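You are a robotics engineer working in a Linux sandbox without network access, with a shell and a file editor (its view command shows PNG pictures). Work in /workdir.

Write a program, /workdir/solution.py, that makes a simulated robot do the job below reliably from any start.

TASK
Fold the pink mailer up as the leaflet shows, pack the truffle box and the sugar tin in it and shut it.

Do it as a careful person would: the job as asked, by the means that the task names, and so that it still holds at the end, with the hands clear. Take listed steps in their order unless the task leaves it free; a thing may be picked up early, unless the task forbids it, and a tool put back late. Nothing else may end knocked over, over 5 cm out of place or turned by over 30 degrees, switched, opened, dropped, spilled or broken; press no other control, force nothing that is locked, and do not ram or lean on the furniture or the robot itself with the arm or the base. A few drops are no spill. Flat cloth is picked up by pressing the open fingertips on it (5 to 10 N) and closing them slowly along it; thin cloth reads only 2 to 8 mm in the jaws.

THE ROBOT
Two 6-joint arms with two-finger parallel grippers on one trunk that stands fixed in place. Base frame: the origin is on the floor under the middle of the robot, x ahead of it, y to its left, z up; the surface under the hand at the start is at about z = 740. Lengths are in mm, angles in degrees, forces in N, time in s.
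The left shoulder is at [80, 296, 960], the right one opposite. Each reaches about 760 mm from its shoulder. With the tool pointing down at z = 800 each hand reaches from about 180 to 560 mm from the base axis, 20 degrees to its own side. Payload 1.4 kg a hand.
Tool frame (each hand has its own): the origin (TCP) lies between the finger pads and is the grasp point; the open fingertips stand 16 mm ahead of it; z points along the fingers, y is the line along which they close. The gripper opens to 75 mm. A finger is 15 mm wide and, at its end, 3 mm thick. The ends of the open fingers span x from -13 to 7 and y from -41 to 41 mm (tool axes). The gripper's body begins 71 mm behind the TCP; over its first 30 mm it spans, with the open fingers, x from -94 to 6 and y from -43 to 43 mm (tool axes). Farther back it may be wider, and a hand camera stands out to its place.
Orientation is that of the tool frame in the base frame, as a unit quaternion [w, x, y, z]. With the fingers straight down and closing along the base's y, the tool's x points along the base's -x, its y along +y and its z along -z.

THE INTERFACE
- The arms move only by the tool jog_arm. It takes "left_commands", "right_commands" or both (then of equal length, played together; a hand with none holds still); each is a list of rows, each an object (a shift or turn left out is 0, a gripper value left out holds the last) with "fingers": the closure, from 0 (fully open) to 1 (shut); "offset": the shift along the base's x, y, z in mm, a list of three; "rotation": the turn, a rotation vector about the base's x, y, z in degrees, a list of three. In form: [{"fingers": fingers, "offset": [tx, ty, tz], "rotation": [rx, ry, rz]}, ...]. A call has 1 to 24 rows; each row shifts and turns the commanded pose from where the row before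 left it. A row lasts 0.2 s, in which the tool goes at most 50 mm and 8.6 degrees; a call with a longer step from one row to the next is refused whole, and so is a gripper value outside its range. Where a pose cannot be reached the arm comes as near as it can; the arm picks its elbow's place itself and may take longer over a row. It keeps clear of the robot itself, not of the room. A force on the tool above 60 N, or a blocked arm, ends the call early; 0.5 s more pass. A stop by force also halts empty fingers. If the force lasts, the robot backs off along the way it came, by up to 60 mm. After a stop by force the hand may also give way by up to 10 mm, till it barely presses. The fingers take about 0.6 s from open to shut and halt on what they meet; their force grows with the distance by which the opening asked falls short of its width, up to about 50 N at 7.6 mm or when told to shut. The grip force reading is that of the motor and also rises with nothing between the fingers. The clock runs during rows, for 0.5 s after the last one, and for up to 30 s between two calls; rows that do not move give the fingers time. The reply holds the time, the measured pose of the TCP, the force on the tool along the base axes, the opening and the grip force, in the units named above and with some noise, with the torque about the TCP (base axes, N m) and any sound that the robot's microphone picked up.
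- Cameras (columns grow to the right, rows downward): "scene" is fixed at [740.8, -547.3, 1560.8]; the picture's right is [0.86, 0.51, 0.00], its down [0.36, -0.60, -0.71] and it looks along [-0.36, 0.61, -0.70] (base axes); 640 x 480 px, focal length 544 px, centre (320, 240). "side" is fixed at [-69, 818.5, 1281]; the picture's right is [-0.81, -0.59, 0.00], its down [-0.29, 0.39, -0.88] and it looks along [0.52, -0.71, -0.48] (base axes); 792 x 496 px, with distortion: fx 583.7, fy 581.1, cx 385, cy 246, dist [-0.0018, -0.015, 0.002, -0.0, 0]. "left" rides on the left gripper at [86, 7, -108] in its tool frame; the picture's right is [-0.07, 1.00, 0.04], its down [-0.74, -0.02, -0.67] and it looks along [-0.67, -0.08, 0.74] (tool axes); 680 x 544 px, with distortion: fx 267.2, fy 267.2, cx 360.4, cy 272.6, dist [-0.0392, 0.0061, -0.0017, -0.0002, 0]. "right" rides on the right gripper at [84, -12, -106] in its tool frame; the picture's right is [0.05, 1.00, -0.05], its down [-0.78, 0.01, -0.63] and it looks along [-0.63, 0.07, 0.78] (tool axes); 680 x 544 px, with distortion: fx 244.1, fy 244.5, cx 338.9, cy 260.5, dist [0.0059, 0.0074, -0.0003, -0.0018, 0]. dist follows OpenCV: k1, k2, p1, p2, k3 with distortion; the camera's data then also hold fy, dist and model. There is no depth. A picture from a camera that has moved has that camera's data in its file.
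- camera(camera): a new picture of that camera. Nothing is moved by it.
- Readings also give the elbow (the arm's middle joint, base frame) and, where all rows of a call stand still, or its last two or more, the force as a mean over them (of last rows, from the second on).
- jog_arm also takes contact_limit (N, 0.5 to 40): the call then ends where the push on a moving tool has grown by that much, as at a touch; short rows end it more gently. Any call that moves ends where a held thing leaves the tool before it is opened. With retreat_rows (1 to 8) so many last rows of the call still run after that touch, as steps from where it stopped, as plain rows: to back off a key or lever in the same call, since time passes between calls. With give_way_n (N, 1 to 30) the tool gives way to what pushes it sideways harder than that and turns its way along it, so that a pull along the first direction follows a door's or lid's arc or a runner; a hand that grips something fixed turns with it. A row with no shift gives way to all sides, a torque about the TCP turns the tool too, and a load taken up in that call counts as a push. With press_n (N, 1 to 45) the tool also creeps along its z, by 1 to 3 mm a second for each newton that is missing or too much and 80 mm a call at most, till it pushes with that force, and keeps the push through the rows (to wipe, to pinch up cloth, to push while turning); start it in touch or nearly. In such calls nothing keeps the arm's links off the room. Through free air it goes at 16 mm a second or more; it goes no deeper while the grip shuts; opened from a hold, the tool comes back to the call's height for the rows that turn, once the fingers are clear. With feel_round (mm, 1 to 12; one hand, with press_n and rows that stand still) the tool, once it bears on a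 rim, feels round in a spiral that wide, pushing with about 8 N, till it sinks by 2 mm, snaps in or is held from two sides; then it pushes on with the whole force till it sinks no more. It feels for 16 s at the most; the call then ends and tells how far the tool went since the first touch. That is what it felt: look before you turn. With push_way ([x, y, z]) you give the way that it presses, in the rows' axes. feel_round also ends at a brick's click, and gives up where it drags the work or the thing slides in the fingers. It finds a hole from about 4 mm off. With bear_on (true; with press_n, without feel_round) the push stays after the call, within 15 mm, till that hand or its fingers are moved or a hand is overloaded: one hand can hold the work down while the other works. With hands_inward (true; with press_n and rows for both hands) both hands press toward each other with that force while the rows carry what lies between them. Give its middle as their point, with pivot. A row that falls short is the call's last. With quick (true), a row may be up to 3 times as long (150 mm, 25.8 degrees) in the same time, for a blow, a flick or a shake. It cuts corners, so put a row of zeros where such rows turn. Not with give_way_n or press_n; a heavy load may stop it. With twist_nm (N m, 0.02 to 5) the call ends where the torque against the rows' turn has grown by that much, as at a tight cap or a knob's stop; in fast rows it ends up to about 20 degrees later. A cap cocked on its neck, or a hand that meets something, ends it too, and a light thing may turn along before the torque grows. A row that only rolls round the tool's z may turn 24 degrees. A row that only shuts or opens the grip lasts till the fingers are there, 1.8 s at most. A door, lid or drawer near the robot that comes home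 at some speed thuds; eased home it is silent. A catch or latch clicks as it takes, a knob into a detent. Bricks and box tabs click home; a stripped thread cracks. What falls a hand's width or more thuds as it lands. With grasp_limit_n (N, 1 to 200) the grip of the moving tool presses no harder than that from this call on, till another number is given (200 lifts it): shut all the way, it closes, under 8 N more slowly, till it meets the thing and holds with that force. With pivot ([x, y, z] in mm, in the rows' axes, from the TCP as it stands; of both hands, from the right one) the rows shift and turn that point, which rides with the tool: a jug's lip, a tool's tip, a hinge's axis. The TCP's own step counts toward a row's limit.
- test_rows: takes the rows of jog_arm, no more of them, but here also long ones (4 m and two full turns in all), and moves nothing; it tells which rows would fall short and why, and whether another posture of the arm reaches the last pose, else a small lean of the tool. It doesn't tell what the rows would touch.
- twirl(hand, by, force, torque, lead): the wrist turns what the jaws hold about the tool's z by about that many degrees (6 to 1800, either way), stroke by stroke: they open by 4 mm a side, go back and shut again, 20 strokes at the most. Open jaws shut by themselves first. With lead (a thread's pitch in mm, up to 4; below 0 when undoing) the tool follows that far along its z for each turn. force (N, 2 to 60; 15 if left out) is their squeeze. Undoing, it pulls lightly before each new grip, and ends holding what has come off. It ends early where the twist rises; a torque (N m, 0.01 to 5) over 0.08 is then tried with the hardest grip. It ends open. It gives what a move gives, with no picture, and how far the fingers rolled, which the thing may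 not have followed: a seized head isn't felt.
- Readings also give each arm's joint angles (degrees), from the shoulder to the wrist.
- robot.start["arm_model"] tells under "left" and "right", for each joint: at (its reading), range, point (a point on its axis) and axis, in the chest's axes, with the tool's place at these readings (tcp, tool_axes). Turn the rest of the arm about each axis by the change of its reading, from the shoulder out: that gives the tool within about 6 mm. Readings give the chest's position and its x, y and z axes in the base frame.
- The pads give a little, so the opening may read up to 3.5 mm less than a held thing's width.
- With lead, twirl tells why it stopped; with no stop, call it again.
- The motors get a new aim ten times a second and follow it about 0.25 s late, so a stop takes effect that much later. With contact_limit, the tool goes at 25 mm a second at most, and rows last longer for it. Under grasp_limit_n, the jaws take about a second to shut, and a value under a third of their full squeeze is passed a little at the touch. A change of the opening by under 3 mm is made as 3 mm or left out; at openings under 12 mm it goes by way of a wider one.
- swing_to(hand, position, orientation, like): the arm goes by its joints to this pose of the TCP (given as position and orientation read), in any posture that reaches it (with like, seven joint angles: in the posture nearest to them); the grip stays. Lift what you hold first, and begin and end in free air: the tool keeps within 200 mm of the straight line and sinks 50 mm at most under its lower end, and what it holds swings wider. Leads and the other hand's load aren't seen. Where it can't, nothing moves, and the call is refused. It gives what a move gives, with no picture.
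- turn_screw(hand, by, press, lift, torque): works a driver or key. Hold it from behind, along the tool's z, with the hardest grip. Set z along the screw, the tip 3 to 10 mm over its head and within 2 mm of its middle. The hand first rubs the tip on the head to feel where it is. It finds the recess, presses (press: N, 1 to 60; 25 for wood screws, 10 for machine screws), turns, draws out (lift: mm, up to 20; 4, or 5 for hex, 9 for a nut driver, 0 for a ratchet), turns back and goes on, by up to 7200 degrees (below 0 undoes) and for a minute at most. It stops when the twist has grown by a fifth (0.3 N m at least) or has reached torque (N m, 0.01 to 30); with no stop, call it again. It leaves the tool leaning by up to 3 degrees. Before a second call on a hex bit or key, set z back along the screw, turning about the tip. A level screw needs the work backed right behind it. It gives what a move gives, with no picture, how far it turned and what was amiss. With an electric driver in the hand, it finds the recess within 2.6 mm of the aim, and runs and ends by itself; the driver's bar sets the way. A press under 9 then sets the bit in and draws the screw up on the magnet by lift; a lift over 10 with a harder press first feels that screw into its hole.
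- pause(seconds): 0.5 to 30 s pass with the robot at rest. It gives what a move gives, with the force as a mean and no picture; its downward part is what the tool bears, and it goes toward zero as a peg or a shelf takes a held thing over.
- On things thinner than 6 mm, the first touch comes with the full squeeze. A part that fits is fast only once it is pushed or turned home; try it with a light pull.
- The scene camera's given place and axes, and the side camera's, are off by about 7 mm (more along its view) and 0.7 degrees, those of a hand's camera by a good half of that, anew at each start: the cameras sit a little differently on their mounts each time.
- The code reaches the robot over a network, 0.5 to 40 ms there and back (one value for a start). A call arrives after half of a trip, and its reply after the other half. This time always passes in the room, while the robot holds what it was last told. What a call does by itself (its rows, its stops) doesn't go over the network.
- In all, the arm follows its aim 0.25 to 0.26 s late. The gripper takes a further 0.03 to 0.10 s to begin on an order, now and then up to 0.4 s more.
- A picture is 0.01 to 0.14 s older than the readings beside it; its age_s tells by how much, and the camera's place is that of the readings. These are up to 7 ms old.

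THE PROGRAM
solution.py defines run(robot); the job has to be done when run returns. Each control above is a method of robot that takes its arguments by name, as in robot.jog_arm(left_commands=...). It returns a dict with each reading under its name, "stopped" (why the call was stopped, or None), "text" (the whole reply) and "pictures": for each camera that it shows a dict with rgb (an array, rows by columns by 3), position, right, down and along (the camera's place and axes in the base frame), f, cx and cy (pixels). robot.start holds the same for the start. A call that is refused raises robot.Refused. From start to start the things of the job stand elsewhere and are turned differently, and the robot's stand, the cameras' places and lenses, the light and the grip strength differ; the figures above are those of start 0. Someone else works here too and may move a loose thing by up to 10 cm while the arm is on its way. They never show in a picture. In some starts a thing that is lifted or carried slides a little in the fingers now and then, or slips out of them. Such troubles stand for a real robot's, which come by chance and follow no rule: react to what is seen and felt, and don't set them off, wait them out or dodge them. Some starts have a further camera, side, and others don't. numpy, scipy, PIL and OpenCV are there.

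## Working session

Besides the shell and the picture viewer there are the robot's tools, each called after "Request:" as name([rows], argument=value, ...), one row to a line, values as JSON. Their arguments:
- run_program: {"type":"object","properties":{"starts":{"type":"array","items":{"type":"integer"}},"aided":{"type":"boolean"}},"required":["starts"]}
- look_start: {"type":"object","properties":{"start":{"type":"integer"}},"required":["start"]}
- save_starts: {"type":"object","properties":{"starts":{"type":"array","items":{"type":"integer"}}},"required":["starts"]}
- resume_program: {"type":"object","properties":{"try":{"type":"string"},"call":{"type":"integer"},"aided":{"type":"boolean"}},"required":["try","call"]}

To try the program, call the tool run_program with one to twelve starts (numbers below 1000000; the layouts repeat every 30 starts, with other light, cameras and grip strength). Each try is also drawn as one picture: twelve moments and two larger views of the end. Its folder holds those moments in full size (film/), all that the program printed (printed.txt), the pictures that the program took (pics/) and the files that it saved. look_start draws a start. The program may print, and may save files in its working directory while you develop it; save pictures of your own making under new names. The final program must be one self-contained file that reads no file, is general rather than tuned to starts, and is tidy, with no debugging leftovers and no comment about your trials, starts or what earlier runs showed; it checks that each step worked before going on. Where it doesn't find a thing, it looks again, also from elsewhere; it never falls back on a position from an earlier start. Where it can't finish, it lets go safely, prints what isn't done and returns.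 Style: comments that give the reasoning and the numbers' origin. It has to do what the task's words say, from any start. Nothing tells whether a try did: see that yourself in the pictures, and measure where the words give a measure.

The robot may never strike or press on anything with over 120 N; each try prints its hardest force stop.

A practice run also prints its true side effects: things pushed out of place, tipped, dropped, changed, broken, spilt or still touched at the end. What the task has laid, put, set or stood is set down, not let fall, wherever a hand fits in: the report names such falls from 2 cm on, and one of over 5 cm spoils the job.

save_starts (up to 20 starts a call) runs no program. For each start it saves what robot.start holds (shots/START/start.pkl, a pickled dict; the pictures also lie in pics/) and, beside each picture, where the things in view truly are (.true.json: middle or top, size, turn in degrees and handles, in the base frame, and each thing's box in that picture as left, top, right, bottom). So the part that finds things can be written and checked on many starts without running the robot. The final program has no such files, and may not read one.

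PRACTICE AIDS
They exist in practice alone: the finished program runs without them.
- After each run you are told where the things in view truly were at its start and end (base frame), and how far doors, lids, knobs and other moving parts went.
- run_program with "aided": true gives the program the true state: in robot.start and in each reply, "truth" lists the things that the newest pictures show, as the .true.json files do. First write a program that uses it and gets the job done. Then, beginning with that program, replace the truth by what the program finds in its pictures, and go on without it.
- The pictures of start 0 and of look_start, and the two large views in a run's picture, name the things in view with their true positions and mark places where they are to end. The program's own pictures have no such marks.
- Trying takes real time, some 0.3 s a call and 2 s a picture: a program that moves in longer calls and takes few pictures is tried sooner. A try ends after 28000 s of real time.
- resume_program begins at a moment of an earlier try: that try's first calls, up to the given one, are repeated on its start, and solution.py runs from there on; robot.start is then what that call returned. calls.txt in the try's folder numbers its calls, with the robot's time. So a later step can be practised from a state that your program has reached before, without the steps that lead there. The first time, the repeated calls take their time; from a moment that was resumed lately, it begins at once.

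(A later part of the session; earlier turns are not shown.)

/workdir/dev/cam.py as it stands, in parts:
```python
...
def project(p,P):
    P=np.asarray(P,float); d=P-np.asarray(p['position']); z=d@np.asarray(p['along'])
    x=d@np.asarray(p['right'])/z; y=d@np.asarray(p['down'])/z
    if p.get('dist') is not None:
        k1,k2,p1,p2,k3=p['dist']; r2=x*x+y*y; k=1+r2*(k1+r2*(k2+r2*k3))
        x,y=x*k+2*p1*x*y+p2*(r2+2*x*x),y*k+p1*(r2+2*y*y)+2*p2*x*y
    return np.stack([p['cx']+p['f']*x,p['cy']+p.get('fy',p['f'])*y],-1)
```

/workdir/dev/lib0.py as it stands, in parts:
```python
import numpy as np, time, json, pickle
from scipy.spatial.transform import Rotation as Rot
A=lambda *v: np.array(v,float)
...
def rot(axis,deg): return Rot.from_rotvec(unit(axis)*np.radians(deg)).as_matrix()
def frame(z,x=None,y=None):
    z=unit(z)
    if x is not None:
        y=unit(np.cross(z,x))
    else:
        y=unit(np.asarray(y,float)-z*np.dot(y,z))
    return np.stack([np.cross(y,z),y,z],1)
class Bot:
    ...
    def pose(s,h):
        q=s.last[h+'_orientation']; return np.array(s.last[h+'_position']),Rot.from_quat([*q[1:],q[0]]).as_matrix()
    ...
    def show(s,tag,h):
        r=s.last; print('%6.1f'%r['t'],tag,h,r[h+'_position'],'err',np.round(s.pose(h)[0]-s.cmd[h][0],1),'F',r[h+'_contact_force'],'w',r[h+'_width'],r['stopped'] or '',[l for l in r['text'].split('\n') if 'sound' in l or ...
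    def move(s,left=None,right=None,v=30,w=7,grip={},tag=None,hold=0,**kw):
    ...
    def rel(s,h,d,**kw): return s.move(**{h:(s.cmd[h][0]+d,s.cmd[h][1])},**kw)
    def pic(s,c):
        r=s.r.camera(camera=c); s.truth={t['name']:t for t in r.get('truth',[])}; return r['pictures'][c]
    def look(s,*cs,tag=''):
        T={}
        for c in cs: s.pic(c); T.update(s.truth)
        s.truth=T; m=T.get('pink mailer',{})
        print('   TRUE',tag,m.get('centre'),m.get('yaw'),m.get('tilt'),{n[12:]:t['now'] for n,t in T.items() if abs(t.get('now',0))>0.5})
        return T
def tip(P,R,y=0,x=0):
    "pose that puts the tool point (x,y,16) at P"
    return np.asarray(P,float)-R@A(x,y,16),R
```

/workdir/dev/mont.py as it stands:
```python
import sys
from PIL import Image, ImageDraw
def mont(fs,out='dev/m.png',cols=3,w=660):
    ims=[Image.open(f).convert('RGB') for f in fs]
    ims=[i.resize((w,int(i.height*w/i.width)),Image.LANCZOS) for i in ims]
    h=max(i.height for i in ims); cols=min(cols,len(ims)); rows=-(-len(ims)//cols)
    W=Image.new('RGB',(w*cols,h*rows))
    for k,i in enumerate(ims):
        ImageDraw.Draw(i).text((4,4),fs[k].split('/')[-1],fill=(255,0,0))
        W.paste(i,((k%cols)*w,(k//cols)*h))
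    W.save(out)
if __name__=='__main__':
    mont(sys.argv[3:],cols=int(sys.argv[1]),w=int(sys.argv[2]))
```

Request:
run_program(starts=[7])

```text
start 7: the program ran to its end; ended at 10 s after 12 calls; force stops 0; side effects: none; picture: runs/004_start7/film.png
truly, at the start (base frame, mm): pink mailer middle [440.0, 1.0, 741.0], turned -106.0 degrees; truffle box middle [646.0, 117.0, 750.0], turned -171.0 degrees; pink mailer inside top [444.0, 0.0, 742.0], turned -106.0 degrees; sugar tin middle [593.0, -299.0, 748.0], turned -90.0 degrees; white globe middle [393.0, -542.0, 765.0], turned -64.0 degrees; battery middle [256.0, -564.0, 754.0], turned -61.0 degrees; white globe middle [420.0, -596.0, 765.0], turned -64.0 degrees; battery middle [220.0, -584.0, 754.0], turned -61.0 degrees; battery rest middle [237.0, -574.0, 747.0], turned -61.0 degrees; white globe middle [448.0, -515.0, 765.0], turned -64.0 degrees; globe holder middle [434.0, -556.0, 745.0], turned -154.0 degrees; pink mailer left front ear middle [384.0, 138.0, 741.0], turned to -0.0 degrees (shut 90.0, open 0.0); white globe middle [475.0, -570.0, 765.0], turned -64.0 degrees; pink mailer front wall middle [351.0, 26.0, 741.0], turned to 0.0 degrees (shut 90.0, open 0.0); pink mailer left outer wall middle [475.0, 123.0, 741.0], turned to -0.0 degrees (shut 90.0, open 0.0); pink mailer left wall top middle [485.0, 158.0, 741.0], turned to -0.0 degrees (shut 90.0, open 0.0)
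truly, at the end (base frame, mm): pink mailer middle [440.0, 1.0, 741.0], turned -106.0 degrees; truffle box middle [646.0, 117.0, 750.0], turned -171.0 degrees; pink mailer inside top [444.0, 0.0, 742.0], turned -106.0 degrees; sugar tin middle [593.0, -299.0, 748.0], turned -90.0 degrees; white globe middle [393.0, -542.0, 765.0], turned -64.0 degrees; battery middle [256.0, -564.0, 754.0], turned -61.0 degrees; white globe middle [420.0, -596.0, 765.0], turned -64.0 degrees; battery middle [220.0, -584.0, 754.0], turned -61.0 degrees; battery rest middle [237.0, -574.0, 747.0], turned -61.0 degrees; white globe middle [448.0, -515.0, 765.0], turned -64.0 degrees; globe holder middle [434.0, -556.0, 745.0], turned -154.0 degrees; white globe middle [475.0, -570.0, 765.0], turned -64.0 degrees; pink mailer left front ear middle [384.0, 138.0, 741.0], turned to -0.0 degrees (shut 90.0, open 0.0); copper post middle [457.0, 350.0, 770.0], turned 12.0 degrees; pink mailer left wall top middle [485.0, 158.0, 741.0], turned to -0.0 degrees (shut 90.0, open 0.0); pink mailer left inner wall middle [495.0, 193.0, 741.0], turned to -0.0 degrees (shut 90.0, open 0.0)
truly, parts that move: pink mailer left front ear turns from 90 (shut) to 0 (open) degrees: -0 at the start, -0 to -0 on the way, -0 at the end; pink mailer front wall turns from 90 (shut) to 0 (open) degrees: 0 at the start, 0 to 0 on the way, 0 at the end; pink mailer left outer wall turns from 90 (shut) to 0 (open) degrees: -0 at the start, -0 to -0 on the way, -0 at the end; pink mailer left wall top turns from 90 (shut) to 0 (open) degrees: -0 at the start, -0 to -0 on the way, -0 at the end; pink mailer left inner wall turns from 90 (shut) to 0 (open) degrees: -0 at the start, -0 to -0 on the way, -0 at the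 end
{'position': array([ 527.8,  595.1, 1350.8]), 'right': array([-0.9967,  0.0813,  0.    ]), 'down': array([ 0.0506,  0.6195, -0.7833]), 'along': array([-0.0637, -0.7807, -0.6216]), 'f': 536.8, 'cx': 320.0, 'cy': 240.0, 'age_s': 0.097}
[ 502.32  282.82 1102.16]
   1.4 y left [370.2, 200.6, 996.5] err [-105.8 -128.   -50.8] F [-4.9, 1.9, -4.4] w 75.0  ['left hand out of reach, approached as far as the arm can: row 4 (row 4: joint 4 at its end (1 is at the shoulder); short by 10.0 mm and 1.0 degrees)']
   2.2 x left [371.0, 201.1, 995.1] err [-136.8 -148.5  -70.9] F [-4.6, 1.8, -2.4] w 75.0  ['left hand out of reach, approached as far as the arm can: row 1 (row 1: joint 4 at its end (1 is at the shoulder); short by 4.0 mm and 6.0 degrees)']
   6.0 y left [340.3, 182.2, 979.4] err [-135.7 -146.4  -67.9] F [0.0, 0.1, 0.2] w 0.0  
   9.8 x left [370.7, 202.9, 996.4] err [-137.1 -146.7  -69.6] F [-2.9, 1.1, -1.0] w 0.0
```

```bash
cd /workdir && cat > dev/k0.py <<'E'
import sys; sys.path.insert(0,'dev')
from lib0 import *
np.set_printoptions(precision=2,suppress=True)
for s in (0,7,13):
  am=pickle.load(open(f'shots/{s}/start.pkl','rb'))['arm_model']
  for h in am:
    m=am[h]; P=np.array(m['point']); X=np.array(m['axis']); t=np.array(m['tcp']); R=np.array(m['tool_axes']).T
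    q=[0,0,0,90,0,90,0]
    for i in range(7):
        if i==2: continue
        Q=rot(X[i],q[i]-m['at'][i]); o=P[i].copy()
        P[i+1:]=(P[i+1:]-o)@Q.T+o; X[i+1:]=X[i+1:]@Q.T; t=Q@(t-o)+o; R=Q@R
    print(s,h,P.round(1).tolist(),X.round(2).tolist(),t,R.round(3).tolist())
E
python3 dev/k0.py
```

```text
0 left [[60.0, 300.0, -40.9], [80.0, 300.0, 0.0], [80.0, 300.0, 0.0], [80.0, 300.0, 264.0], [325.0, 299.9, 324.0], [399.0, 300.0, 363.5], [434.3, 300.0, 324.0]] [[0.0, 0.0, -1.0], [0.0, 1.0, 0.0], [0.0, 0.0, 0.0], [0.0, 1.0, 0.0], [0.0, 1.0, 0.0], [0.0, -0.0, 1.0], [-1.0, 0.0, -0.0]] [565.32 300.02 280.05] [[0.0, 0.0, 1.0], [-0.0, 1.0, -0.0], [-1.0, -0.0, 0.0]]
0 right [[60.0, -300.0, -40.9], [80.0, -300.0, 0.0], [80.0, -300.0, 0.0], [80.0, -300.0, 264.0], [325.0, -300.0, 324.0], [399.0, -300.0, 363.6], [434.3, -300.0, 324.0]] [[0.0, 0.0, 1.0], [0.0, 1.0, 0.0], [0.0, 0.0, 0.0], [0.0, 1.0, -0.0], [0.0, 1.0, -0.0], [-0.0, 0.0, -1.0], [1.0, -0.0, -0.0]] [ 565.33 -299.99  280.05] [[-0.0, 0.0, 1.0], [-0.0, 1.0, -0.0], [-1.0, -0.0, -0.0]]
7 left [[60.0, 300.0, -40.9], [79.9, 300.0, 0.0], [79.9, 300.0, 0.0], [80.0, 300.0, 264.1], [325.0, 300.0, 324.0], [399.0, 300.0, 363.4], [434.3, 300.0, 324.0]] [[0.0, 0.0, -1.0], [0.0, 1.0, 0.0], [0.0, 0.0, 0.0], [0.0, 1.0, -0.0], [0.0, 1.0, -0.0], [0.0, -0.0, 1.0], [-1.0, 0.0, 0.0]] [565.37 300.01 279.94] [[-0.0, 0.0, 1.0], [0.0, 1.0, -0.0], [-1.0, 0.0, -0.0]]
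7 right [[60.0, -300.0, -40.9], [80.0, -300.0, 0.0], [80.0, -300.0, 0.0], [80.1, -300.0, 264.0], [325.0, -300.0, 324.0], [399.1, -300.0, 363.5], [434.3, -300.0, 324.0]] [[0.0, 0.0, 1.0], [-0.0, 1.0, 0.0], [0.0, 0.0, 0.0], [-0.0, 1.0, -0.0], [-0.0, 1.0, -0.0], [0.0, 0.0, -1.0], [1.0, 0.0, 0.0]] [ 565.31 -299.94  280.  ] [[0.0, -0.0, 1.0], [0.0, 1.0, 0.0], [-1.0, 0.0, 0.0]]
13 left [[60.0, 300.0, -40.9], [80.0, 300.0, 0.0], [80.0, 300.0, 0.0], [80.0, 300.0, 264.0], [325.0, 300.0, 324.0], [399.0, 300.0, 363.5], [434.3, 300.0, 324.0]] [[0.0, 0.0, -1.0], [0.0, 1.0, 0.0], [0.0, 0.0, 0.0], [0.0, 1.0, -0.0], [0.0, 1.0, -0.0], [-0.0, 0.0, 1.0], [-1.0, -0.0, -0.0]] [565.27 299.98 280.  ] [[0.0, 0.0, 1.0], [0.0, 1.0, 0.0], [-1.0, -0.0, 0.0]]
13 right [[60.0, -300.0, -40.9], [80.0, -299.9, 0.0], [80.0, -299.9, 0.0], [80.0, -300.0, 264.0], [325.0, -300.0, 324.0], [399.0, -300.0, 363.4], [434.4, -300.0, 324.0]] [[0.0, 0.0, 1.0], [-0.0, 1.0, 0.0], [0.0, 0.0, 0.0], [-0.0, 1.0, -0.0], [-0.0, 1.0, -0.0], [-0.0, 0.0, -1.0], [1.0, 0.0, -0.0]] [ 565.37 -299.93  279.91] [[-0.0, -0.0, 1.0], [0.0, 1.0, 0.0], [-1.0, 0.0, -0.0]]
```

```bash
cd /workdir && cat >> dev/lib0.py <<'E'
import math
R0=A([0,0,1],[0,1,0],[-1,0,0])
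BASE={'left':A(60,300,960),'right':A(60,-300,960)}
LO=A(-148,-88,2,-88,-88,-118); HI=A(148,118,175,88,88,118)
def ik(h,p,R):
    "joint angles (deg; same signs for both arms) and the margin (deg) to the nearest limit, <0 if out of reach"
    M=R@R0.T; W=p-M@A(166.3,0,-44)-BASE[h]
    a1=math.atan2(W[1],W[0]); c,s=math.cos(a1),math.sin(a1)
    N=A([c,s,0],[-s,c,0],[0,0,1])@M
    a5=math.asin(max(-1,min(1,N[1,0]))); th=math.atan2(-N[2,0],N[0,0]); a6=math.atan2(-N[1,2],N[1,1])
    r=math.hypot(W[0],W[1])-20-74*math.cos(th); z=W[2]+74*math.sin(th)
    L=math.hypot(245,60); d=math.hypot(r,z); ce=(d*d-264**2-L*L)/(2*264*L)
    e=math.acos(max(-1,min(1,ce)))
    a2=math.atan2(r,z)-math.atan2(L*math.sin(e),264+L*math.cos(e)); a3=e+math.atan2(60,245)
    q=np.degrees([a1,a2,a3,th-a2-a3+math.pi/2,a5,a6])
    m=min((q-LO).min(),(HI-q).min(),(264+L-d)/2)
    return q,m
def Rx(a): c,s=math.cos(math.radians(a)),math.sin(math.radians(a)); return A([1,0,0],[0,c,-s],[0,s,c])
def Ry(a): c,s=math.cos(math.radians(a)),math.sin(math.radians(a)); return A([c,0,s],[0,1,0],[-s,0,c])
def Rz(a): c,s=math.cos(math.radians(a)),math.sin(math.radians(a)); return A([c,-s,0],[s,c,0],[0,0,1])
def fk(h,q,full=False):
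    M=Rz(q[0]); P=[BASE[h]+M@A(20,0,0)]; Ms=[M]
    M=M@Ry(q[1]); P.append(P[-1]+M@A(0,0,264)); Ms.append(M)
    M=M@Ry(q[2]-90); P.append(P[-1]+M@A(245,0,60)); Ms.append(M)
    M=M@Ry(q[3]); P.append(P[-1]+M@A(74,0,0)); Ms.append(M)
    M=M@Rz(q[4]); Ms.append(M); M=M@Rx(q[5]); P.append(P[-1]+M@A(166.3,0,-44)); Ms.append(M)
    return (P,Ms) if full else (P[-1],M@R0)
def joints(h,r):
    q=r[h+'_joint angles']; s=1 if h=='right' else -1
    return A(s*q[0],q[1],q[3],q[4],-s*(q[5]-90),s*q[6])
E
cat > dev/e.py <<'E'
def run(robot):
    b=Bot(robot); c=robot.start['pictures']['scene']
    C=c['position']; al=c['along']; P=C+al*430
    out=[]
    for nm,R in (('y',frame(c['down'],y=-al)),('x',frame(c['down'],x=-al)),('-x',frame(c['down'],x=al)),('-y',frame(c['down'],y=al))):
        best=max(((ik('left',P-rot(al,a)@R@A(-30,0,-70),rot(al,a)@R)[1],a) for a in range(-180,180,10)))
        print(nm,best)
        if best[0]<2: continue
        R=rot(al,best[1])@R; q=Rot.from_matrix(R).as_quat()
        b.last=robot.swing_to(hand='left',position=list(P-R@A(-30,0,-70)),orientation=[q[3],*q[:3]]); b.cmd['left']=(P-R@A(-30,0,-70),R)
        for g in (75,0):
            b.move(grip={'left':g},tag=nm,hold=3)
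            out.append((nm,g,b.pose('left'),b.pic('scene'),b.pic('left')))
    pickle.dump(out,open('g.pkl','wb'))
E
cat dev/lib0.py dev/e.py > solution.py; python3 -c "
from solution import *
s=pickle.load(open('shots/7/start.pkl','rb'))
for h in ('left','right'):
    q=joints(h,s); p,R=fk(h,q); print(q,p,s[h+'_position'],ik(h,p,R))
c=s['pictures']['scene'];C=c['position']; al=c['along']; P=C+al*430
for nm,R in (('y',frame(c['down'],y=-al)),('x',frame(c['down'],x=-al)),('-x',frame(c['down'],x=al)),('-y',frame(c['down'],y=al))):
    print(nm,max(((ik('left',P-rot(al,a)@R@A(-30,0,-70),rot(al,a)@R)[1],a) for a in range(-180,180,10))))
"
```

```text
[-30.4  14.4  90.   75.2   0.3 -30.3] [309.31401685 129.00041353 972.21861196] [309.3, 128.6, 972.0] (array([-30.4,  14.4,  90. ,  75.2,   0.3, -30.3]), np.float64(12.799999999999983))
[-39.4  24.4  81.2  73.6  -0.4 -39.3] [ 312.39915337 -544.88971811  951.77150235] [312.4, -544.6, 951.7] (array([-39.4,  24.4,  81.2,  73.6,  -0.4, -39.3]), np.float64(14.399999999999963))
y (np.float64(63.93602389709776), 60)
x (np.float64(24.51898442262153), 20)
-x (np.float64(60.83297865580536), 60)
-y (np.float64(-23.5655066895568), 90)
```

Request:
run_program(starts=[7], aided=true)

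```text
start 7: the program ran to its end; ended at 15 s after 21 calls; force stops 0; side effects: none; picture: runs/005_start7/film.png
truly, at the start (base frame, mm): pink mailer middle [440.0, 1.0, 741.0], turned -106.0 degrees; truffle box middle [646.0, 117.0, 750.0], turned -171.0 degrees; pink mailer inside top [444.0, 0.0, 742.0], turned -106.0 degrees; sugar tin middle [593.0, -299.0, 748.0], turned -90.0 degrees; white globe middle [393.0, -542.0, 765.0], turned -64.0 degrees; battery middle [256.0, -564.0, 754.0], turned -61.0 degrees; white globe middle [420.0, -596.0, 765.0], turned -64.0 degrees; battery middle [220.0, -584.0, 754.0], turned -61.0 degrees; battery rest middle [237.0, -574.0, 747.0], turned -61.0 degrees; white globe middle [448.0, -515.0, 765.0], turned -64.0 degrees; globe holder middle [434.0, -556.0, 745.0], turned -154.0 degrees; pink mailer left front ear middle [384.0, 138.0, 741.0], turned to -0.0 degrees (shut 90.0, open 0.0); white globe middle [475.0, -570.0, 765.0], turned -64.0 degrees; pink mailer front wall middle [351.0, 26.0, 741.0], turned to 0.0 degrees (shut 90.0, open 0.0); pink mailer left outer wall middle [475.0, 123.0, 741.0], turned to -0.0 degrees (shut 90.0, open 0.0); pink mailer left wall top middle [485.0, 158.0, 741.0], turned to -0.0 degrees (shut 90.0, open 0.0)
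truly, at the end (base frame, mm): pink mailer middle [440.0, 1.0, 741.0], turned -106.0 degrees; truffle box middle [646.0, 117.0, 750.0], turned -171.0 degrees; pink mailer inside top [444.0, 0.0, 742.0], turned -106.0 degrees; sugar tin middle [593.0, -299.0, 748.0], turned -90.0 degrees; white globe middle [393.0, -542.0, 765.0], turned -64.0 degrees; battery middle [256.0, -564.0, 754.0], turned -61.0 degrees; white globe middle [420.0, -596.0, 765.0], turned -64.0 degrees; battery middle [220.0, -584.0, 754.0], turned -61.0 degrees; battery rest middle [237.0, -574.0, 747.0], turned -61.0 degrees; white globe middle [448.0, -515.0, 765.0], turned -64.0 degrees; globe holder middle [434.0, -556.0, 745.0], turned -154.0 degrees; white globe middle [475.0, -570.0, 765.0], turned -64.0 degrees; copper post middle [457.0, 350.0, 770.0], turned 12.0 degrees; pink mailer left inner wall middle [495.0, 193.0, 741.0], turned to -0.0 degrees (shut 90.0, open 0.0); pink mailer left wall top middle [485.0, 158.0, 741.0], turned to -0.0 degrees (shut 90.0, open 0.0); pink mailer left outer wall middle [475.0, 123.0, 741.0], turned to -0.0 degrees (shut 90.0, open 0.0)
truly, parts that move: pink mailer left front ear turns from 90 (shut) to 0 (open) degrees: -0 at the start, -0 to -0 on the way, -0 at the end; pink mailer front wall turns from 90 (shut) to 0 (open) degrees: 0 at the start, 0 to 0 on the way, 0 at the end; pink mailer left outer wall turns from 90 (shut) to 0 (open) degrees: -0 at the start, -0 to -0 on the way, -0 at the end; pink mailer left wall top turns from 90 (shut) to 0 (open) degrees: -0 at the start, -0 to -0 on the way, -0 at the end; pink mailer left inner wall turns from 90 (shut) to 0 (open) degrees: -0 at the start, -0 to -0 on the way, -0 at the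 end
y (np.float64(63.93602389709776), 60)
   2.6 y left [550.3, 292.3, 1034.6] err [ 1.3 -1.2 -1.1] F [1.3, 0.0, 0.5] w 75.0  
   4.4 y left [550.4, 293.1, 1034.5] err [ 1.4 -0.4 -1.2] F [1.1, -0.2, 0.4] w 0.0  
x (np.float64(24.51898442262153), 20)
   7.8 x left [529.0, 323.6, 1050.5] err [-0.5  2.  -0.1] F [-2.1, 1.1, -0.5] w 75.0  
   9.6 x left [529.1, 323.7, 1050.6] err [-0.4  2.1 -0. ] F [0.3, -0.5, 0.4] w 0.0  
-x (np.float64(60.83297865580536), 60)
  13.1 -x left [560.9, 252.3, 1035.0] err [ 0.2 -0.4 -2.4] F [1.1, -0.3, 0.0] w 75.0  
  14.9 -x left [561.2, 252.3, 1035.2] err [ 0.5 -0.4 -2.2] F [1.9, 0.1, 0.0] w 0.0  
-y (np.float64(-23.5655066895568), 90)
```

```bash
cd /workdir && cat > dev/g.py <<'E'
import sys; sys.path.insert(0,'dev')
from lib0 import *; from cam import *
out=pickle.load(open('runs/005_start7/g.pkl','rb')); ims=[]
k=2.4
for nm,g,(p,R),c,l in out:
    U,V=np.meshgrid(np.arange(0,260*k)/k-130,np.arange(0,260*k)/k-220)
    P=(np.stack([U,0*U,V],-1) if 'y' in nm else np.stack([0*U-(0 if nm=='x' else 44),U,V],-1))@R.T+p
    uv=project(c,P).astype(np.float32); im=cv2.remap(c['rgb'],uv[...,0],uv[...,1],cv2.INTER_CUBIC)
    im=(255*(im/255.)**0.6).astype(np.uint8)
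    for u in range(-120,130,20):
        for v in range(-220,40,20): cv2.circle(im,(int((u+130)*k),int((v+220)*k)),2 if u*v==0 else 1,(255,0,0) if u*v==0 else (0,200,255),-1)
    ims.append(im)
cv2.imwrite('dev/m.png',np.vstack([np.hstack(ims[::2]),np.hstack(ims[1::2])])[...,::-1])
E
python3 dev/g.py
```

```text
(no output)
```

View /workdir/dev/m.png

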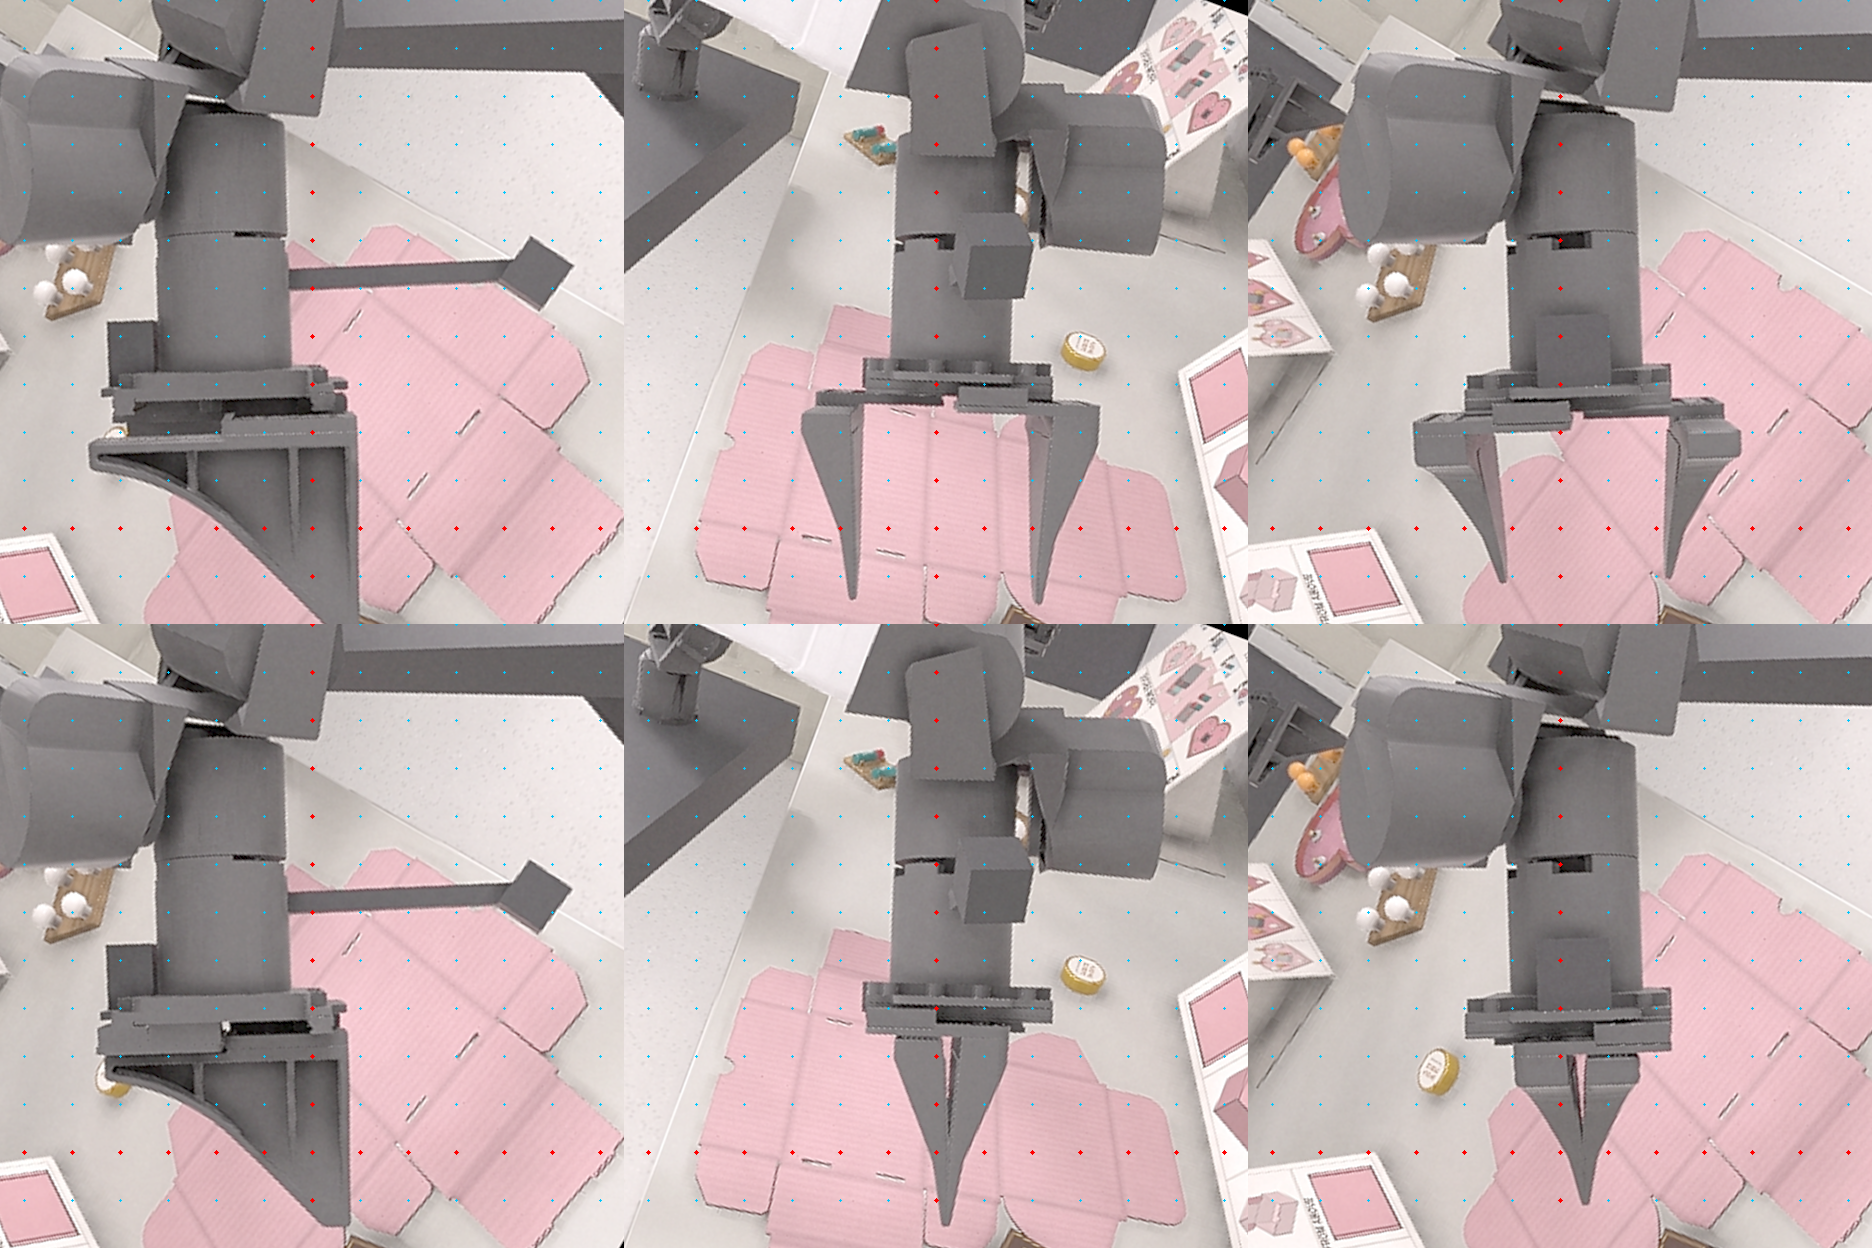

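```bash
cd /workdir
cat >> dev/lib0.py <<'E'
class Box:
    def __init__(s,c,yaw): s.c=np.array(c,float); s.R=Rz(yaw)
    def P(s,x,y,z): return s.c+s.R@A(x,y,z)
    def D(s,x,y,z): return s.R@A(x,y,z)
def sd(a): return math.sin(math.radians(a))
def cd(a): return math.cos(math.radians(a))
E
cat > dev/e.py <<'E'
def run(robot):
    b=Bot(robot); B=Box((440,1,739.5),-106)
    RL=frame(B.D(sd(25),0,-cd(25)),x=B.D(-1,0,0))
    RR=frame(B.D(0,sd(25),-cd(25)),x=B.D(1,0,0))
    print(ik('left',*tip(B.P(-70,35,30),RL)),ik('right',*tip(B.P(50,-142,30),RR)))
    b.move(left=tip(B.P(-70,35,100),RL),right=tip(B.P(50,-142,100),RR),grip={'left':0,'right':0},tag='above')
    b.move(left=tip(B.P(-70,35,25),RL),right=tip(B.P(50,-142,25),RR),tag='low')
    b.look('left','right')
    for i in range(12):
        b.rel('left',A(0,0,-2.5),tag='dn',hold=2)
    for i in range(10):
        b.rel('right',A(0,0,-2.5),tag='dn',hold=2)
    b.look('left','right','scene')
E
cat dev/lib0.py dev/e.py > solution.py
```

```text
(no output)
```

Request:
run_program(starts=[7], aided=true)

```text
start 7: the program ran to its end; ended at 31 s after 29 calls; force stops 0; side effects: gift is still touched; picture: runs/006_start7/film.png
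truly, at the start (base frame, mm): pink mailer middle [440.0, 1.0, 741.0], turned -106.0 degrees; truffle box middle [646.0, 117.0, 750.0], turned -171.0 degrees; pink mailer inside top [444.0, 0.0, 742.0], turned -106.0 degrees; sugar tin middle [593.0, -299.0, 748.0], turned -90.0 degrees; white globe middle [393.0, -542.0, 765.0], turned -64.0 degrees; battery middle [256.0, -564.0, 754.0], turned -61.0 degrees; white globe middle [420.0, -596.0, 765.0], turned -64.0 degrees; battery middle [220.0, -584.0, 754.0], turned -61.0 degrees; battery rest middle [237.0, -574.0, 747.0], turned -61.0 degrees; white globe middle [448.0, -515.0, 765.0], turned -64.0 degrees; globe holder middle [434.0, -556.0, 745.0], turned -154.0 degrees; pink mailer left front ear middle [384.0, 138.0, 741.0], turned to -0.0 degrees (shut 90.0, open 0.0); white globe middle [475.0, -570.0, 765.0], turned -64.0 degrees; pink mailer front wall middle [351.0, 26.0, 741.0], turned to 0.0 degrees (shut 90.0, open 0.0); pink mailer left outer wall middle [475.0, 123.0, 741.0], turned to -0.0 degrees (shut 90.0, open 0.0); pink mailer left wall top middle [485.0, 158.0, 741.0], turned to -0.0 degrees (shut 90.0, open 0.0)
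truly, at the end (base frame, mm): pink mailer middle [442.0, 0.0, 741.0], turned -106.0 degrees; truffle box middle [646.0, 117.0, 750.0], turned -171.0 degrees; pink mailer inside top [446.0, -1.0, 742.0], turned -106.0 degrees; sugar tin middle [593.0, -299.0, 748.0], turned -90.0 degrees; pink mailer left outer wall middle [478.0, 122.0, 741.0], turned to 0.0 degrees (shut 90.0, open 0.0); pink mailer left back ear middle [562.0, 86.0, 741.0], turned to 0.0 degrees (shut 90.0, open 0.0); pink mailer front wall middle [354.0, 25.0, 741.0], turned to 0.0 degrees (shut 90.0, open 0.0); pink mailer right front ear middle [322.0, -87.0, 741.0], turned to 0.0 degrees (shut 90.0, open 0.0); pink mailer left wall top middle [488.0, 157.0, 741.0], turned to -0.0 degrees (shut 90.0, open 0.0); pink mailer back wall middle [531.0, -26.0, 741.0], turned to 0.0 degrees (shut 90.0, open 0.0); pink mailer left inner wall middle [498.0, 192.0, 741.0], turned to -0.0 degrees (shut 90.0, open 0.0); pink mailer left front ear middle [387.0, 137.0, 741.0], turned to 0.0 degrees (shut 90.0, open 0.0); pink mailer left lid wing middle [649.0, 51.0, 741.0], turned to 0.0 degrees (shut 90.0, open 0.0); pink mailer right outer wall middle [407.0, -122.0, 741.0], turned to -0.0 degrees (shut 90.0, open 0.0); pink mailer lid middle [619.0, -52.0, 741.0], turned to 0.0 degrees (shut 90.0, open 0.0); pink mailer right wall top middle [397.0, -158.0, 741.0], turned to 0.0 degrees (shut 90.0, open 0.0)
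truly, parts that move: pink mailer left front ear turns from 90 (shut) to 0 (open) degrees: -0 at the start, -0 to -0 on the way, 0 at the end; pink mailer front wall turns from 90 (shut) to 0 (open) degrees: 0 at the start, 0 to 0 on the way, 0 at the end; pink mailer left outer wall turns from 90 (shut) to 0 (open) degrees: -0 at the start, -0 to -0 on the way, 0 at the end; pink mailer left wall top turns from 90 (shut) to 0 (open) degrees: -0 at the start, -0 to -0 on the way, -0 at the end; pink mailer left back ear turns from 90 (shut) to 0 (open) degrees: 0 at the start, 0 to 0 on the way, 0 at the end; pink mailer right front ear turns from 90 (shut) to 0 (open) degrees: -0 at the start, -0 to -0 on the way, 0 at the end; pink mailer back wall turns from 90 (shut) to 0 (open) degrees: -0 at the start, -0 to -0 on the way, 0 at the end; pink mailer left inner wall turns from 90 (shut) to 0 (open) degrees: -0 at the start, -0 to -0 on the way, -0 at the end
6,  57.41125759,  63.66339263,  54.80321076,
       -24.67939258,  80.20698819]), 24.07805853528731) (array([ 64.74048925,  39.65414107, 101.94812479,  34.10676411,
       -24.65235236, -10.19756484]), np.float64(53.89323589073098))
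   4.3 above left [494.8, 63.7, 856.8] err [-0.  -1.4  2.8] F [-13.1, 5.7, -1.0] w 0.0  
   4.3 above right [284.5, -7.5, 854.2] err [ 1.3 -1.4  0.2] F [-2.9, -7.7, -0.5] w 0.0  
   5.5 low left [495.1, 64.7, 782.7] err [ 0.3 -0.4  3.7] F [-12.4, 4.6, 0.8] w 0.0  
   5.5 low right [283.6, -5.4, 782.9] err [0.4 0.7 3.9] F [1.6, 3.7, 1.2] w 0.0  
   TRUE  [440.0, 1.0, 741.0] -106.0 0 {}
   6.7 dn left [495.3, 65.2, 780.3] err [0.5 0.1 3.8] F [-0.9, -0.1, 0.5] w 0.0  
   7.8 dn left [496.2, 64.9, 778.5] err [ 1.4 -0.2  4.5] F [0.4, -0.1, 0.6] w 0.0  
   9.0 dn left [496.3, 65.4, 775.8] err [1.5 0.3 4.3] F [-0.1, -0.4, 0.8] w 0.0  
  10.1 dn left [495.5, 65.6, 772.4] err [0.7 0.5 3.4] F [-0.6, 0.5, 1.0] w 0.0  
  11.2 dn left [496.0, 64.8, 771.6] err [ 1.2 -0.3  5.1] F [-0.3, 0.0, 1.5] w 0.0  
  12.4 dn left [495.6, 65.8, 768.7] err [0.8 0.7 4.7] F [0.5, -0.1, 0.6] w 0.0  
  13.5 dn left [496.1, 65.7, 765.2] err [1.3 0.6 3.7] F [0.1, 0.5, 0.6] w 0.0  
  14.6 dn left [495.1, 66.3, 762.0] err [0.3 1.2 3. ] F [-2.9, 1.4, 1.9] w 0.0  
  15.8 dn left [495.3, 66.1, 761.9] err [0.5 1.  5.4] F [-2.4, 1.1, 1.3] w 0.0  
  16.9 dn left [495.9, 66.0, 761.5] err [1.1 0.9 7.5] F [-3.4, 0.9, 2.1] w 0.0  
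  18.0 dn left [497.3, 65.2, 761.4] err [2.5 0.1 9.9] F [-0.8, -0.1, 2.3] w 0.0  
  19.1 dn left [498.0, 64.9, 761.3] err [ 3.2 -0.2 12.3] F [0.3, -0.1, 3.8] w 0.0  
  20.3 dn right [283.7, -6.8, 780.1] err [ 0.5 -0.7  3.6] F [-1.2, -1.2, 0.2] w 0.0  
  21.4 dn right [284.0, -6.3, 777.8] err [ 0.8 -0.2  3.8] F [-0.7, -0.4, 0.6] w 0.0  
  22.6 dn right [283.8, -6.9, 774.4] err [ 0.6 -0.8  2.9] F [-0.7, -0.7, 1.0] w 0.0  
  23.7 dn right [284.0, -6.7, 771.6] err [ 0.8 -0.6  2.6] F [-0.4, -0.7, 0.2] w 0.0  
  24.8 dn right [283.6, -6.6, 768.5] err [ 0.4 -0.5  2. ] F [-0.8, -0.7, 0.7] w 0.0  
  25.9 dn right [283.9, -6.3, 766.7] err [ 0.7 -0.2  2.7] F [-0.2, 1.0, 1.4] w 0.0  
  27.1 dn right [283.9, -6.3, 764.5] err [ 0.7 -0.2  3. ] F [0.3, -0.3, 0.9] w 0.0  
  28.2 dn right [283.5, -6.1, 762.7] err [ 0.3 -0.   3.7] F [0.4, 0.8, 0.0] w 0.0  
  29.3 dn right [283.7, -6.4, 759.2] err [ 0.5 -0.3  2.7] F [-1.2, -1.2, 1.4] w 0.0  
  30.5 dn right [283.9, -6.1, 756.5] err [ 0.7 -0.   2.5] F [-0.2, 0.2, 0.0] w 0.0  
   TRUE  [442.0, 0.0, 741.0] -106.0 0 {}
```

```bash
cd /workdir && python3 - <<'E'
s=open('dev/lib0.py').read()
s=s.replace("'w',r[h+'_width'],","'T',r[h+'_torque'],'dq',np.round(joints(h,r)-ik(h,*s.cmd[h])[0],1),'w',r[h+'_width'],")
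s=s.replace("import numpy as np, time, json, pickle","import numpy as np, time, json, pickle\nnp.set_printoptions(precision=1,suppress=True,linewidth=200)")
open('dev/lib0.py','w').write(s)
E
cat > dev/e.py <<'E'
def run(robot):
    b=Bot(robot); B=Box((440,1,739.5),-106)
    RL=frame(B.D(sd(10),0,-cd(10)),x=B.D(-1,0,0))
    RR=frame(B.D(0,sd(25),-cd(25)),x=B.D(1,0,0))
    b.move(left=tip(B.P(-85,35,100),RL),right=tip(B.P(60,-142,100),RR),grip={'left':0,'right':0},tag='above')
    b.move(left=tip(B.P(-85,35,15),RL),right=tip(B.P(60,-142,5),RR),tag='low')
    for i in range(5):
        b.rel('left',A(0,0,-8),tag='dn',hold=2)
    for i in range(4):
        b.rel('right',A(0,0,-4),tag='dn',hold=2)
    for i in range(6):
        b.rel('right',B.D(0,6,0),tag='in',hold=2)
    b.look('left','right','scene')
    for i in range(4):
        b.rel('right',B.D(0,1,10),tag='up',v=4)
        b.look('right','scene')
E
cat dev/lib0.py dev/e.py > solution.py
```

```text
(no output)
```

Request:
run_program(starts=[7], aided=true)

```text
start 7: the program ran to its end; ended at 27 s after 32 calls; force stops 0; side effects: gift left side is still touched; picture: runs/007_start7/film.png
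truly, at the start (base frame, mm): pink mailer middle [440.0, 1.0, 741.0], turned -106.0 degrees; truffle box middle [646.0, 117.0, 750.0], turned -171.0 degrees; pink mailer inside top [444.0, 0.0, 742.0], turned -106.0 degrees; sugar tin middle [593.0, -299.0, 748.0], turned -90.0 degrees; white globe middle [393.0, -542.0, 765.0], turned -64.0 degrees; battery middle [256.0, -564.0, 754.0], turned -61.0 degrees; white globe middle [420.0, -596.0, 765.0], turned -64.0 degrees; battery middle [220.0, -584.0, 754.0], turned -61.0 degrees; battery rest middle [237.0, -574.0, 747.0], turned -61.0 degrees; white globe middle [448.0, -515.0, 765.0], turned -64.0 degrees; globe holder middle [434.0, -556.0, 745.0], turned -154.0 degrees; pink mailer left front ear middle [384.0, 138.0, 741.0], turned to -0.0 degrees (shut 90.0, open 0.0); white globe middle [475.0, -570.0, 765.0], turned -64.0 degrees; pink mailer front wall middle [351.0, 26.0, 741.0], turned to 0.0 degrees (shut 90.0, open 0.0); pink mailer left outer wall middle [475.0, 123.0, 741.0], turned to -0.0 degrees (shut 90.0, open 0.0); pink mailer left wall top middle [485.0, 158.0, 741.0], turned to -0.0 degrees (shut 90.0, open 0.0)
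truly, at the end (base frame, mm): pink mailer middle [453.0, -5.0, 741.0], turned -104.0 degrees; truffle box middle [646.0, 117.0, 750.0], turned -171.0 degrees; pink mailer inside top [456.0, -6.0, 742.0], turned -104.0 degrees; sugar tin middle [593.0, -299.0, 748.0], turned -90.0 degrees; pink mailer left outer wall middle [483.0, 119.0, 741.0], turned to -0.0 degrees (shut 90.0, open 0.0); pink mailer left back ear middle [569.0, 86.0, 741.0], turned to 0.0 degrees (shut 90.0, open 0.0); pink mailer right front ear middle [336.0, -96.0, 741.0], turned to 0.0 degrees (shut 90.0, open 0.0); pink mailer front wall middle [363.0, 17.0, 741.0], turned to -0.0 degrees (shut 90.0, open 0.0); pink mailer left wall top middle [492.0, 154.0, 741.0], turned to 0.0 degrees (shut 90.0, open 0.0); pink mailer left inner wall middle [500.0, 190.0, 741.0], turned to 0.0 degrees (shut 90.0, open 0.0); pink mailer back wall middle [543.0, -27.0, 741.0], turned to 0.0 degrees (shut 90.0, open 0.0); pink mailer left front ear middle [392.0, 130.0, 741.0], turned to 0.0 degrees (shut 90.0, open 0.0); pink mailer right outer wall middle [422.0, -128.0, 741.0], turned to -0.0 degrees (shut 90.0, open 0.0); pink mailer left lid wing middle [657.0, 55.0, 741.0], turned to 0.0 degrees (shut 90.0, open 0.0); pink mailer right wall top middle [414.0, -164.0, 741.0], turned to 0.0 degrees (shut 90.0, open 0.0); pink mailer lid middle [631.0, -48.0, 741.0], turned to -0.0 degrees (shut 90.0, open 0.0)
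truly, parts that move: pink mailer left front ear turns from 90 (shut) to 0 (open) degrees: -0 at the start, -0 to -0 on the way, 0 at the end; pink mailer front wall turns from 90 (shut) to 0 (open) degrees: 0 at the start, 0 to 0 on the way, -0 at the end; pink mailer left outer wall turns from 90 (shut) to 0 (open) degrees: -0 at the start, -0 to -0 on the way, -0 at the end; pink mailer left wall top turns from 90 (shut) to 0 (open) degrees: -0 at the start, -0 to -0 on the way, 0 at the end; pink mailer left back ear turns from 90 (shut) to 0 (open) degrees: 0 at the start, 0 to 0 on the way, 0 at the end; pink mailer right front ear turns from 90 (shut) to 0 (open) degrees: -0 at the start, -0 to -0 on the way, 0 at the end; pink mailer back wall turns from 90 (shut) to 0 (open) degrees: -0 at the start, -0 to -0 on the way, 0 at the end; pink mailer left inner wall turns from 90 (shut) to 0 (open) degrees: -0 at the start, -0 to -0 on the way, 0 at the end
eft [502.4, 75.0, 759.9] err [ 4.6 -0.7 21.6] F [-3.4, 1.0, 6.2] T [0.05, 0.19, 0.02] dq [ 0.1 -2.1 -0.9  2.1  0.4 -0. ] w 0.0  
  11.2 dn left [504.5, 73.3, 759.3] err [ 6.7 -2.4 29. ] F [-3.7, 1.5, 9.3] T [0.09, 0.14, 0.0] dq [-0.  -2.8 -1.4  2.7  0.4 -0. ] w 0.0  
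  12.3 dn right [280.3, -13.3, 759.3] err [-0.2  2.4  4.3] F [-1.1, -4.2, 3.3] T [-0.06, 0.06, 0.0] dq [ 0.  -0.6 -0.4  0.8  0.2  0.3] w 0.0  
  13.4 dn right [280.1, -13.5, 755.9] err [-0.4  2.2  4.9] F [-1.4, -0.8, 3.2] T [0.15, 0.07, 0.02] dq [ 0.1 -0.6 -0.5  0.9  0.1  0.4] w 0.0  
  14.6 dn right [280.2, -13.6, 755.7] err [-0.3  2.1  8.7] F [-1.1, -0.1, 5.1] T [0.06, 0.11, 0.0] dq [ 0.1 -1.2 -0.5  1.6  0.1  0.4] w 0.0  
  15.7 dn right [280.3, -13.8, 755.5] err [-0.2  1.9 12.5] F [-1.9, -1.9, 7.0] T [0.14, 0.11, -0.02] dq [ 0.  -1.8 -0.6  2.2  0.1  0.4] w 0.0  
  16.8 in right [281.5, -14.9, 755.1] err [-4.7  2.4 12.1] F [-4.1, -2.2, 7.2] T [0.09, -0.15, -0.01] dq [ 0.7 -1.8 -0.3  2.5  0.2  0.7] w 0.0  
  17.9 in right [282.1, -15.4, 755.3] err [-9.9  3.6 12.3] F [-6.5, -0.1, 6.3] T [0.0, -0.08, 0.0] dq [ 1.5 -2.  -0.2  2.9  0.4  0.8] w 0.0  
  19.1 in right [283.0, -15.6, 755.1] err [-14.8   5.   12.1] F [-9.0, -0.1, 10.2] T [0.08, -0.12, 0.0] dq [ 2.  -2.1 -0.1  3.4  0.9  1. ] w 0.0  
  20.2 in right [283.8, -16.1, 755.4] err [-19.7   6.2  12.4] F [-9.3, 0.2, 11.6] T [0.13, -0.08, 0.05] dq [ 2.3 -2.2 -0.2  4.2  2.   1.2] w 0.0  
  21.3 in right [284.4, -16.3, 755.2] err [-24.9   7.6  12.2] F [-10.7, 0.6, 11.3] T [0.1, -0.12, 0.06] dq [ 2.7 -2.4 -0.3  4.9  2.9  1.4] w 0.0  
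  22.5 in right [285.3, -17.0, 755.4] err [-29.8   8.6  12.4] F [-12.2, 1.4, 11.7] T [0.1, -0.08, 0.04] dq [ 2.9 -2.6 -0.3  5.6  4.2  1.7] w 0.0  
   TRUE  [445.0, -2.0, 741.0] -106.0 0 {}
  23.7 up right [307.2, -27.7, 759.3] err [-8.8 -1.8  6.3] F [-2.0, -2.4, 2.4] T [0.01, 0.15, -0.11] dq [ 0.2 -1.2 -0.2  3.2  1.8  1.2] w 0.0  
   TRUE  [453.0, -5.0, 741.0] -104.0 0 {}
  24.9 up right [312.8, -24.3, 760.4] err [-4.2  1.8 -2.6] F [-0.7, -1.2, -0.7] T [0.13, 0.12, -0.02] dq [ 0.2  0.2 -0.1  0.1  1.2  0.5] w 0.0  
   TRUE  [453.0, -5.0, 741.0] -104.0 0 {}
  26.2 up right [313.6, -26.4, 768.0] err [-4.4  0.  -5. ] F [-0.4, 0.0, -1.4] T [0.12, 0.07, -0.02] dq [ 0.1  0.4  0.3 -0.2  1.2  0.3] w 0.0  
   TRUE  [453.0, -5.0, 741.0] -104.0 0 {}
  27.4 up right [313.8, -26.1, 778.3] err [-5.1  0.6 -4.7] F [-0.6, 0.6, -1.5] T [0.13, 0.04, 0.0] dq [ 0.3  0.5  0.2 -0.1  1.   0.5] w 0.0  
   TRUE  [453.0, -5.0, 741.0] -104.0 0 {}
```

```bash
cd /workdir
cat >> dev/lib0.py <<'E'
KP=A(80,80,80,10,10,10)
def jac(h,q,at):
    P,Ms=fk(h,q,True); pt=P[-1]+Ms[-1]@R0@at
    ax=[A(0,0,1),Ms[0][:,1],Ms[0][:,1],Ms[0][:,1],Ms[3][:,2],Ms[4][:,0]]; O=[BASE[h],P[0],P[1],P[2],P[3],P[3]]
    return np.array([np.cross(a,pt-o) for a,o in zip(ax,O)]).T/1000,np.array(ax).T
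def loaded(h,pose,F,at=A(2,0,16),T=A(0,0,0)):
    q=ik(h,*pose)[0]; J,W=jac(h,q,at)
    return fk(h,q+np.degrees((J.T@F+W.T@T)/KP))
def touch(b,h,pose,deep=12):
    "goes down till the tip bears; returns the pose as read there"
    b.move(**{h:(pose[0]+A(0,0,15),pose[1])})
    b.move(**{h:loaded(h,pose,A(0,0,-5))},v=6,hold=1)
    p=b.pose(h)[0]; print('touch',h,p-pose[0])
    return p[2]-pose[0][2]
E
cat > dev/e.py <<'E'
def run(robot):
    b=Bot(robot); B=Box((440,1,739.5),-106)
    RL=frame(B.D(sd(10),0,-cd(10)),x=B.D(-1,0,0))
    RR=frame(B.D(0,sd(25),-cd(25)),x=B.D(1,0,0))
    b.move(left=tip(B.P(-75,35,100),RL),right=tip(B.P(60,-142,100),RR),grip={'left':0,'right':0})
    zl=touch(b,'left',tip(B.P(-75,35,3),RL))
    b.move(left=loaded('left',tip(B.P(-75,35,3+zl),RL),A(0,0,-15)),v=8,tag='hold',hold=2)
    z=touch(b,'right',tip(B.P(60,-142,0),RR))
    b.move(right=tip(B.P(60,-142,z-2),RR),tag='ease')
    for y in (-134,-126):
        b.move(right=loaded('right',tip(B.P(60,y,z-2),RR),B.D(0,1,0)),tag='in',v=3)
    b.move(right=loaded('right',tip(B.P(60,-126,z-2),RR),B.D(0,2.5,0)),tag='in',v=3)
    b.look('right','scene')
    for a in (10,20,30,45,60,75,90):
        b.move(right=loaded('right',tip(B.P(60,-59-67*cd(a),z+min(45,67*sd(a))),RR),B.D(0,2.5*max(0,1-a/60),0)),tag='a%d'%a,v=3)
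        b.look('right','scene')
    b.move(right=tip(B.P(60,-135,z+45),RR),tag='off',v=10)
    b.look('right','scene')
    robot.pause(seconds=10)
    b.look('right','scene')
E
cat dev/lib0.py dev/e.py > solution.py
```

```text
(no output)
```

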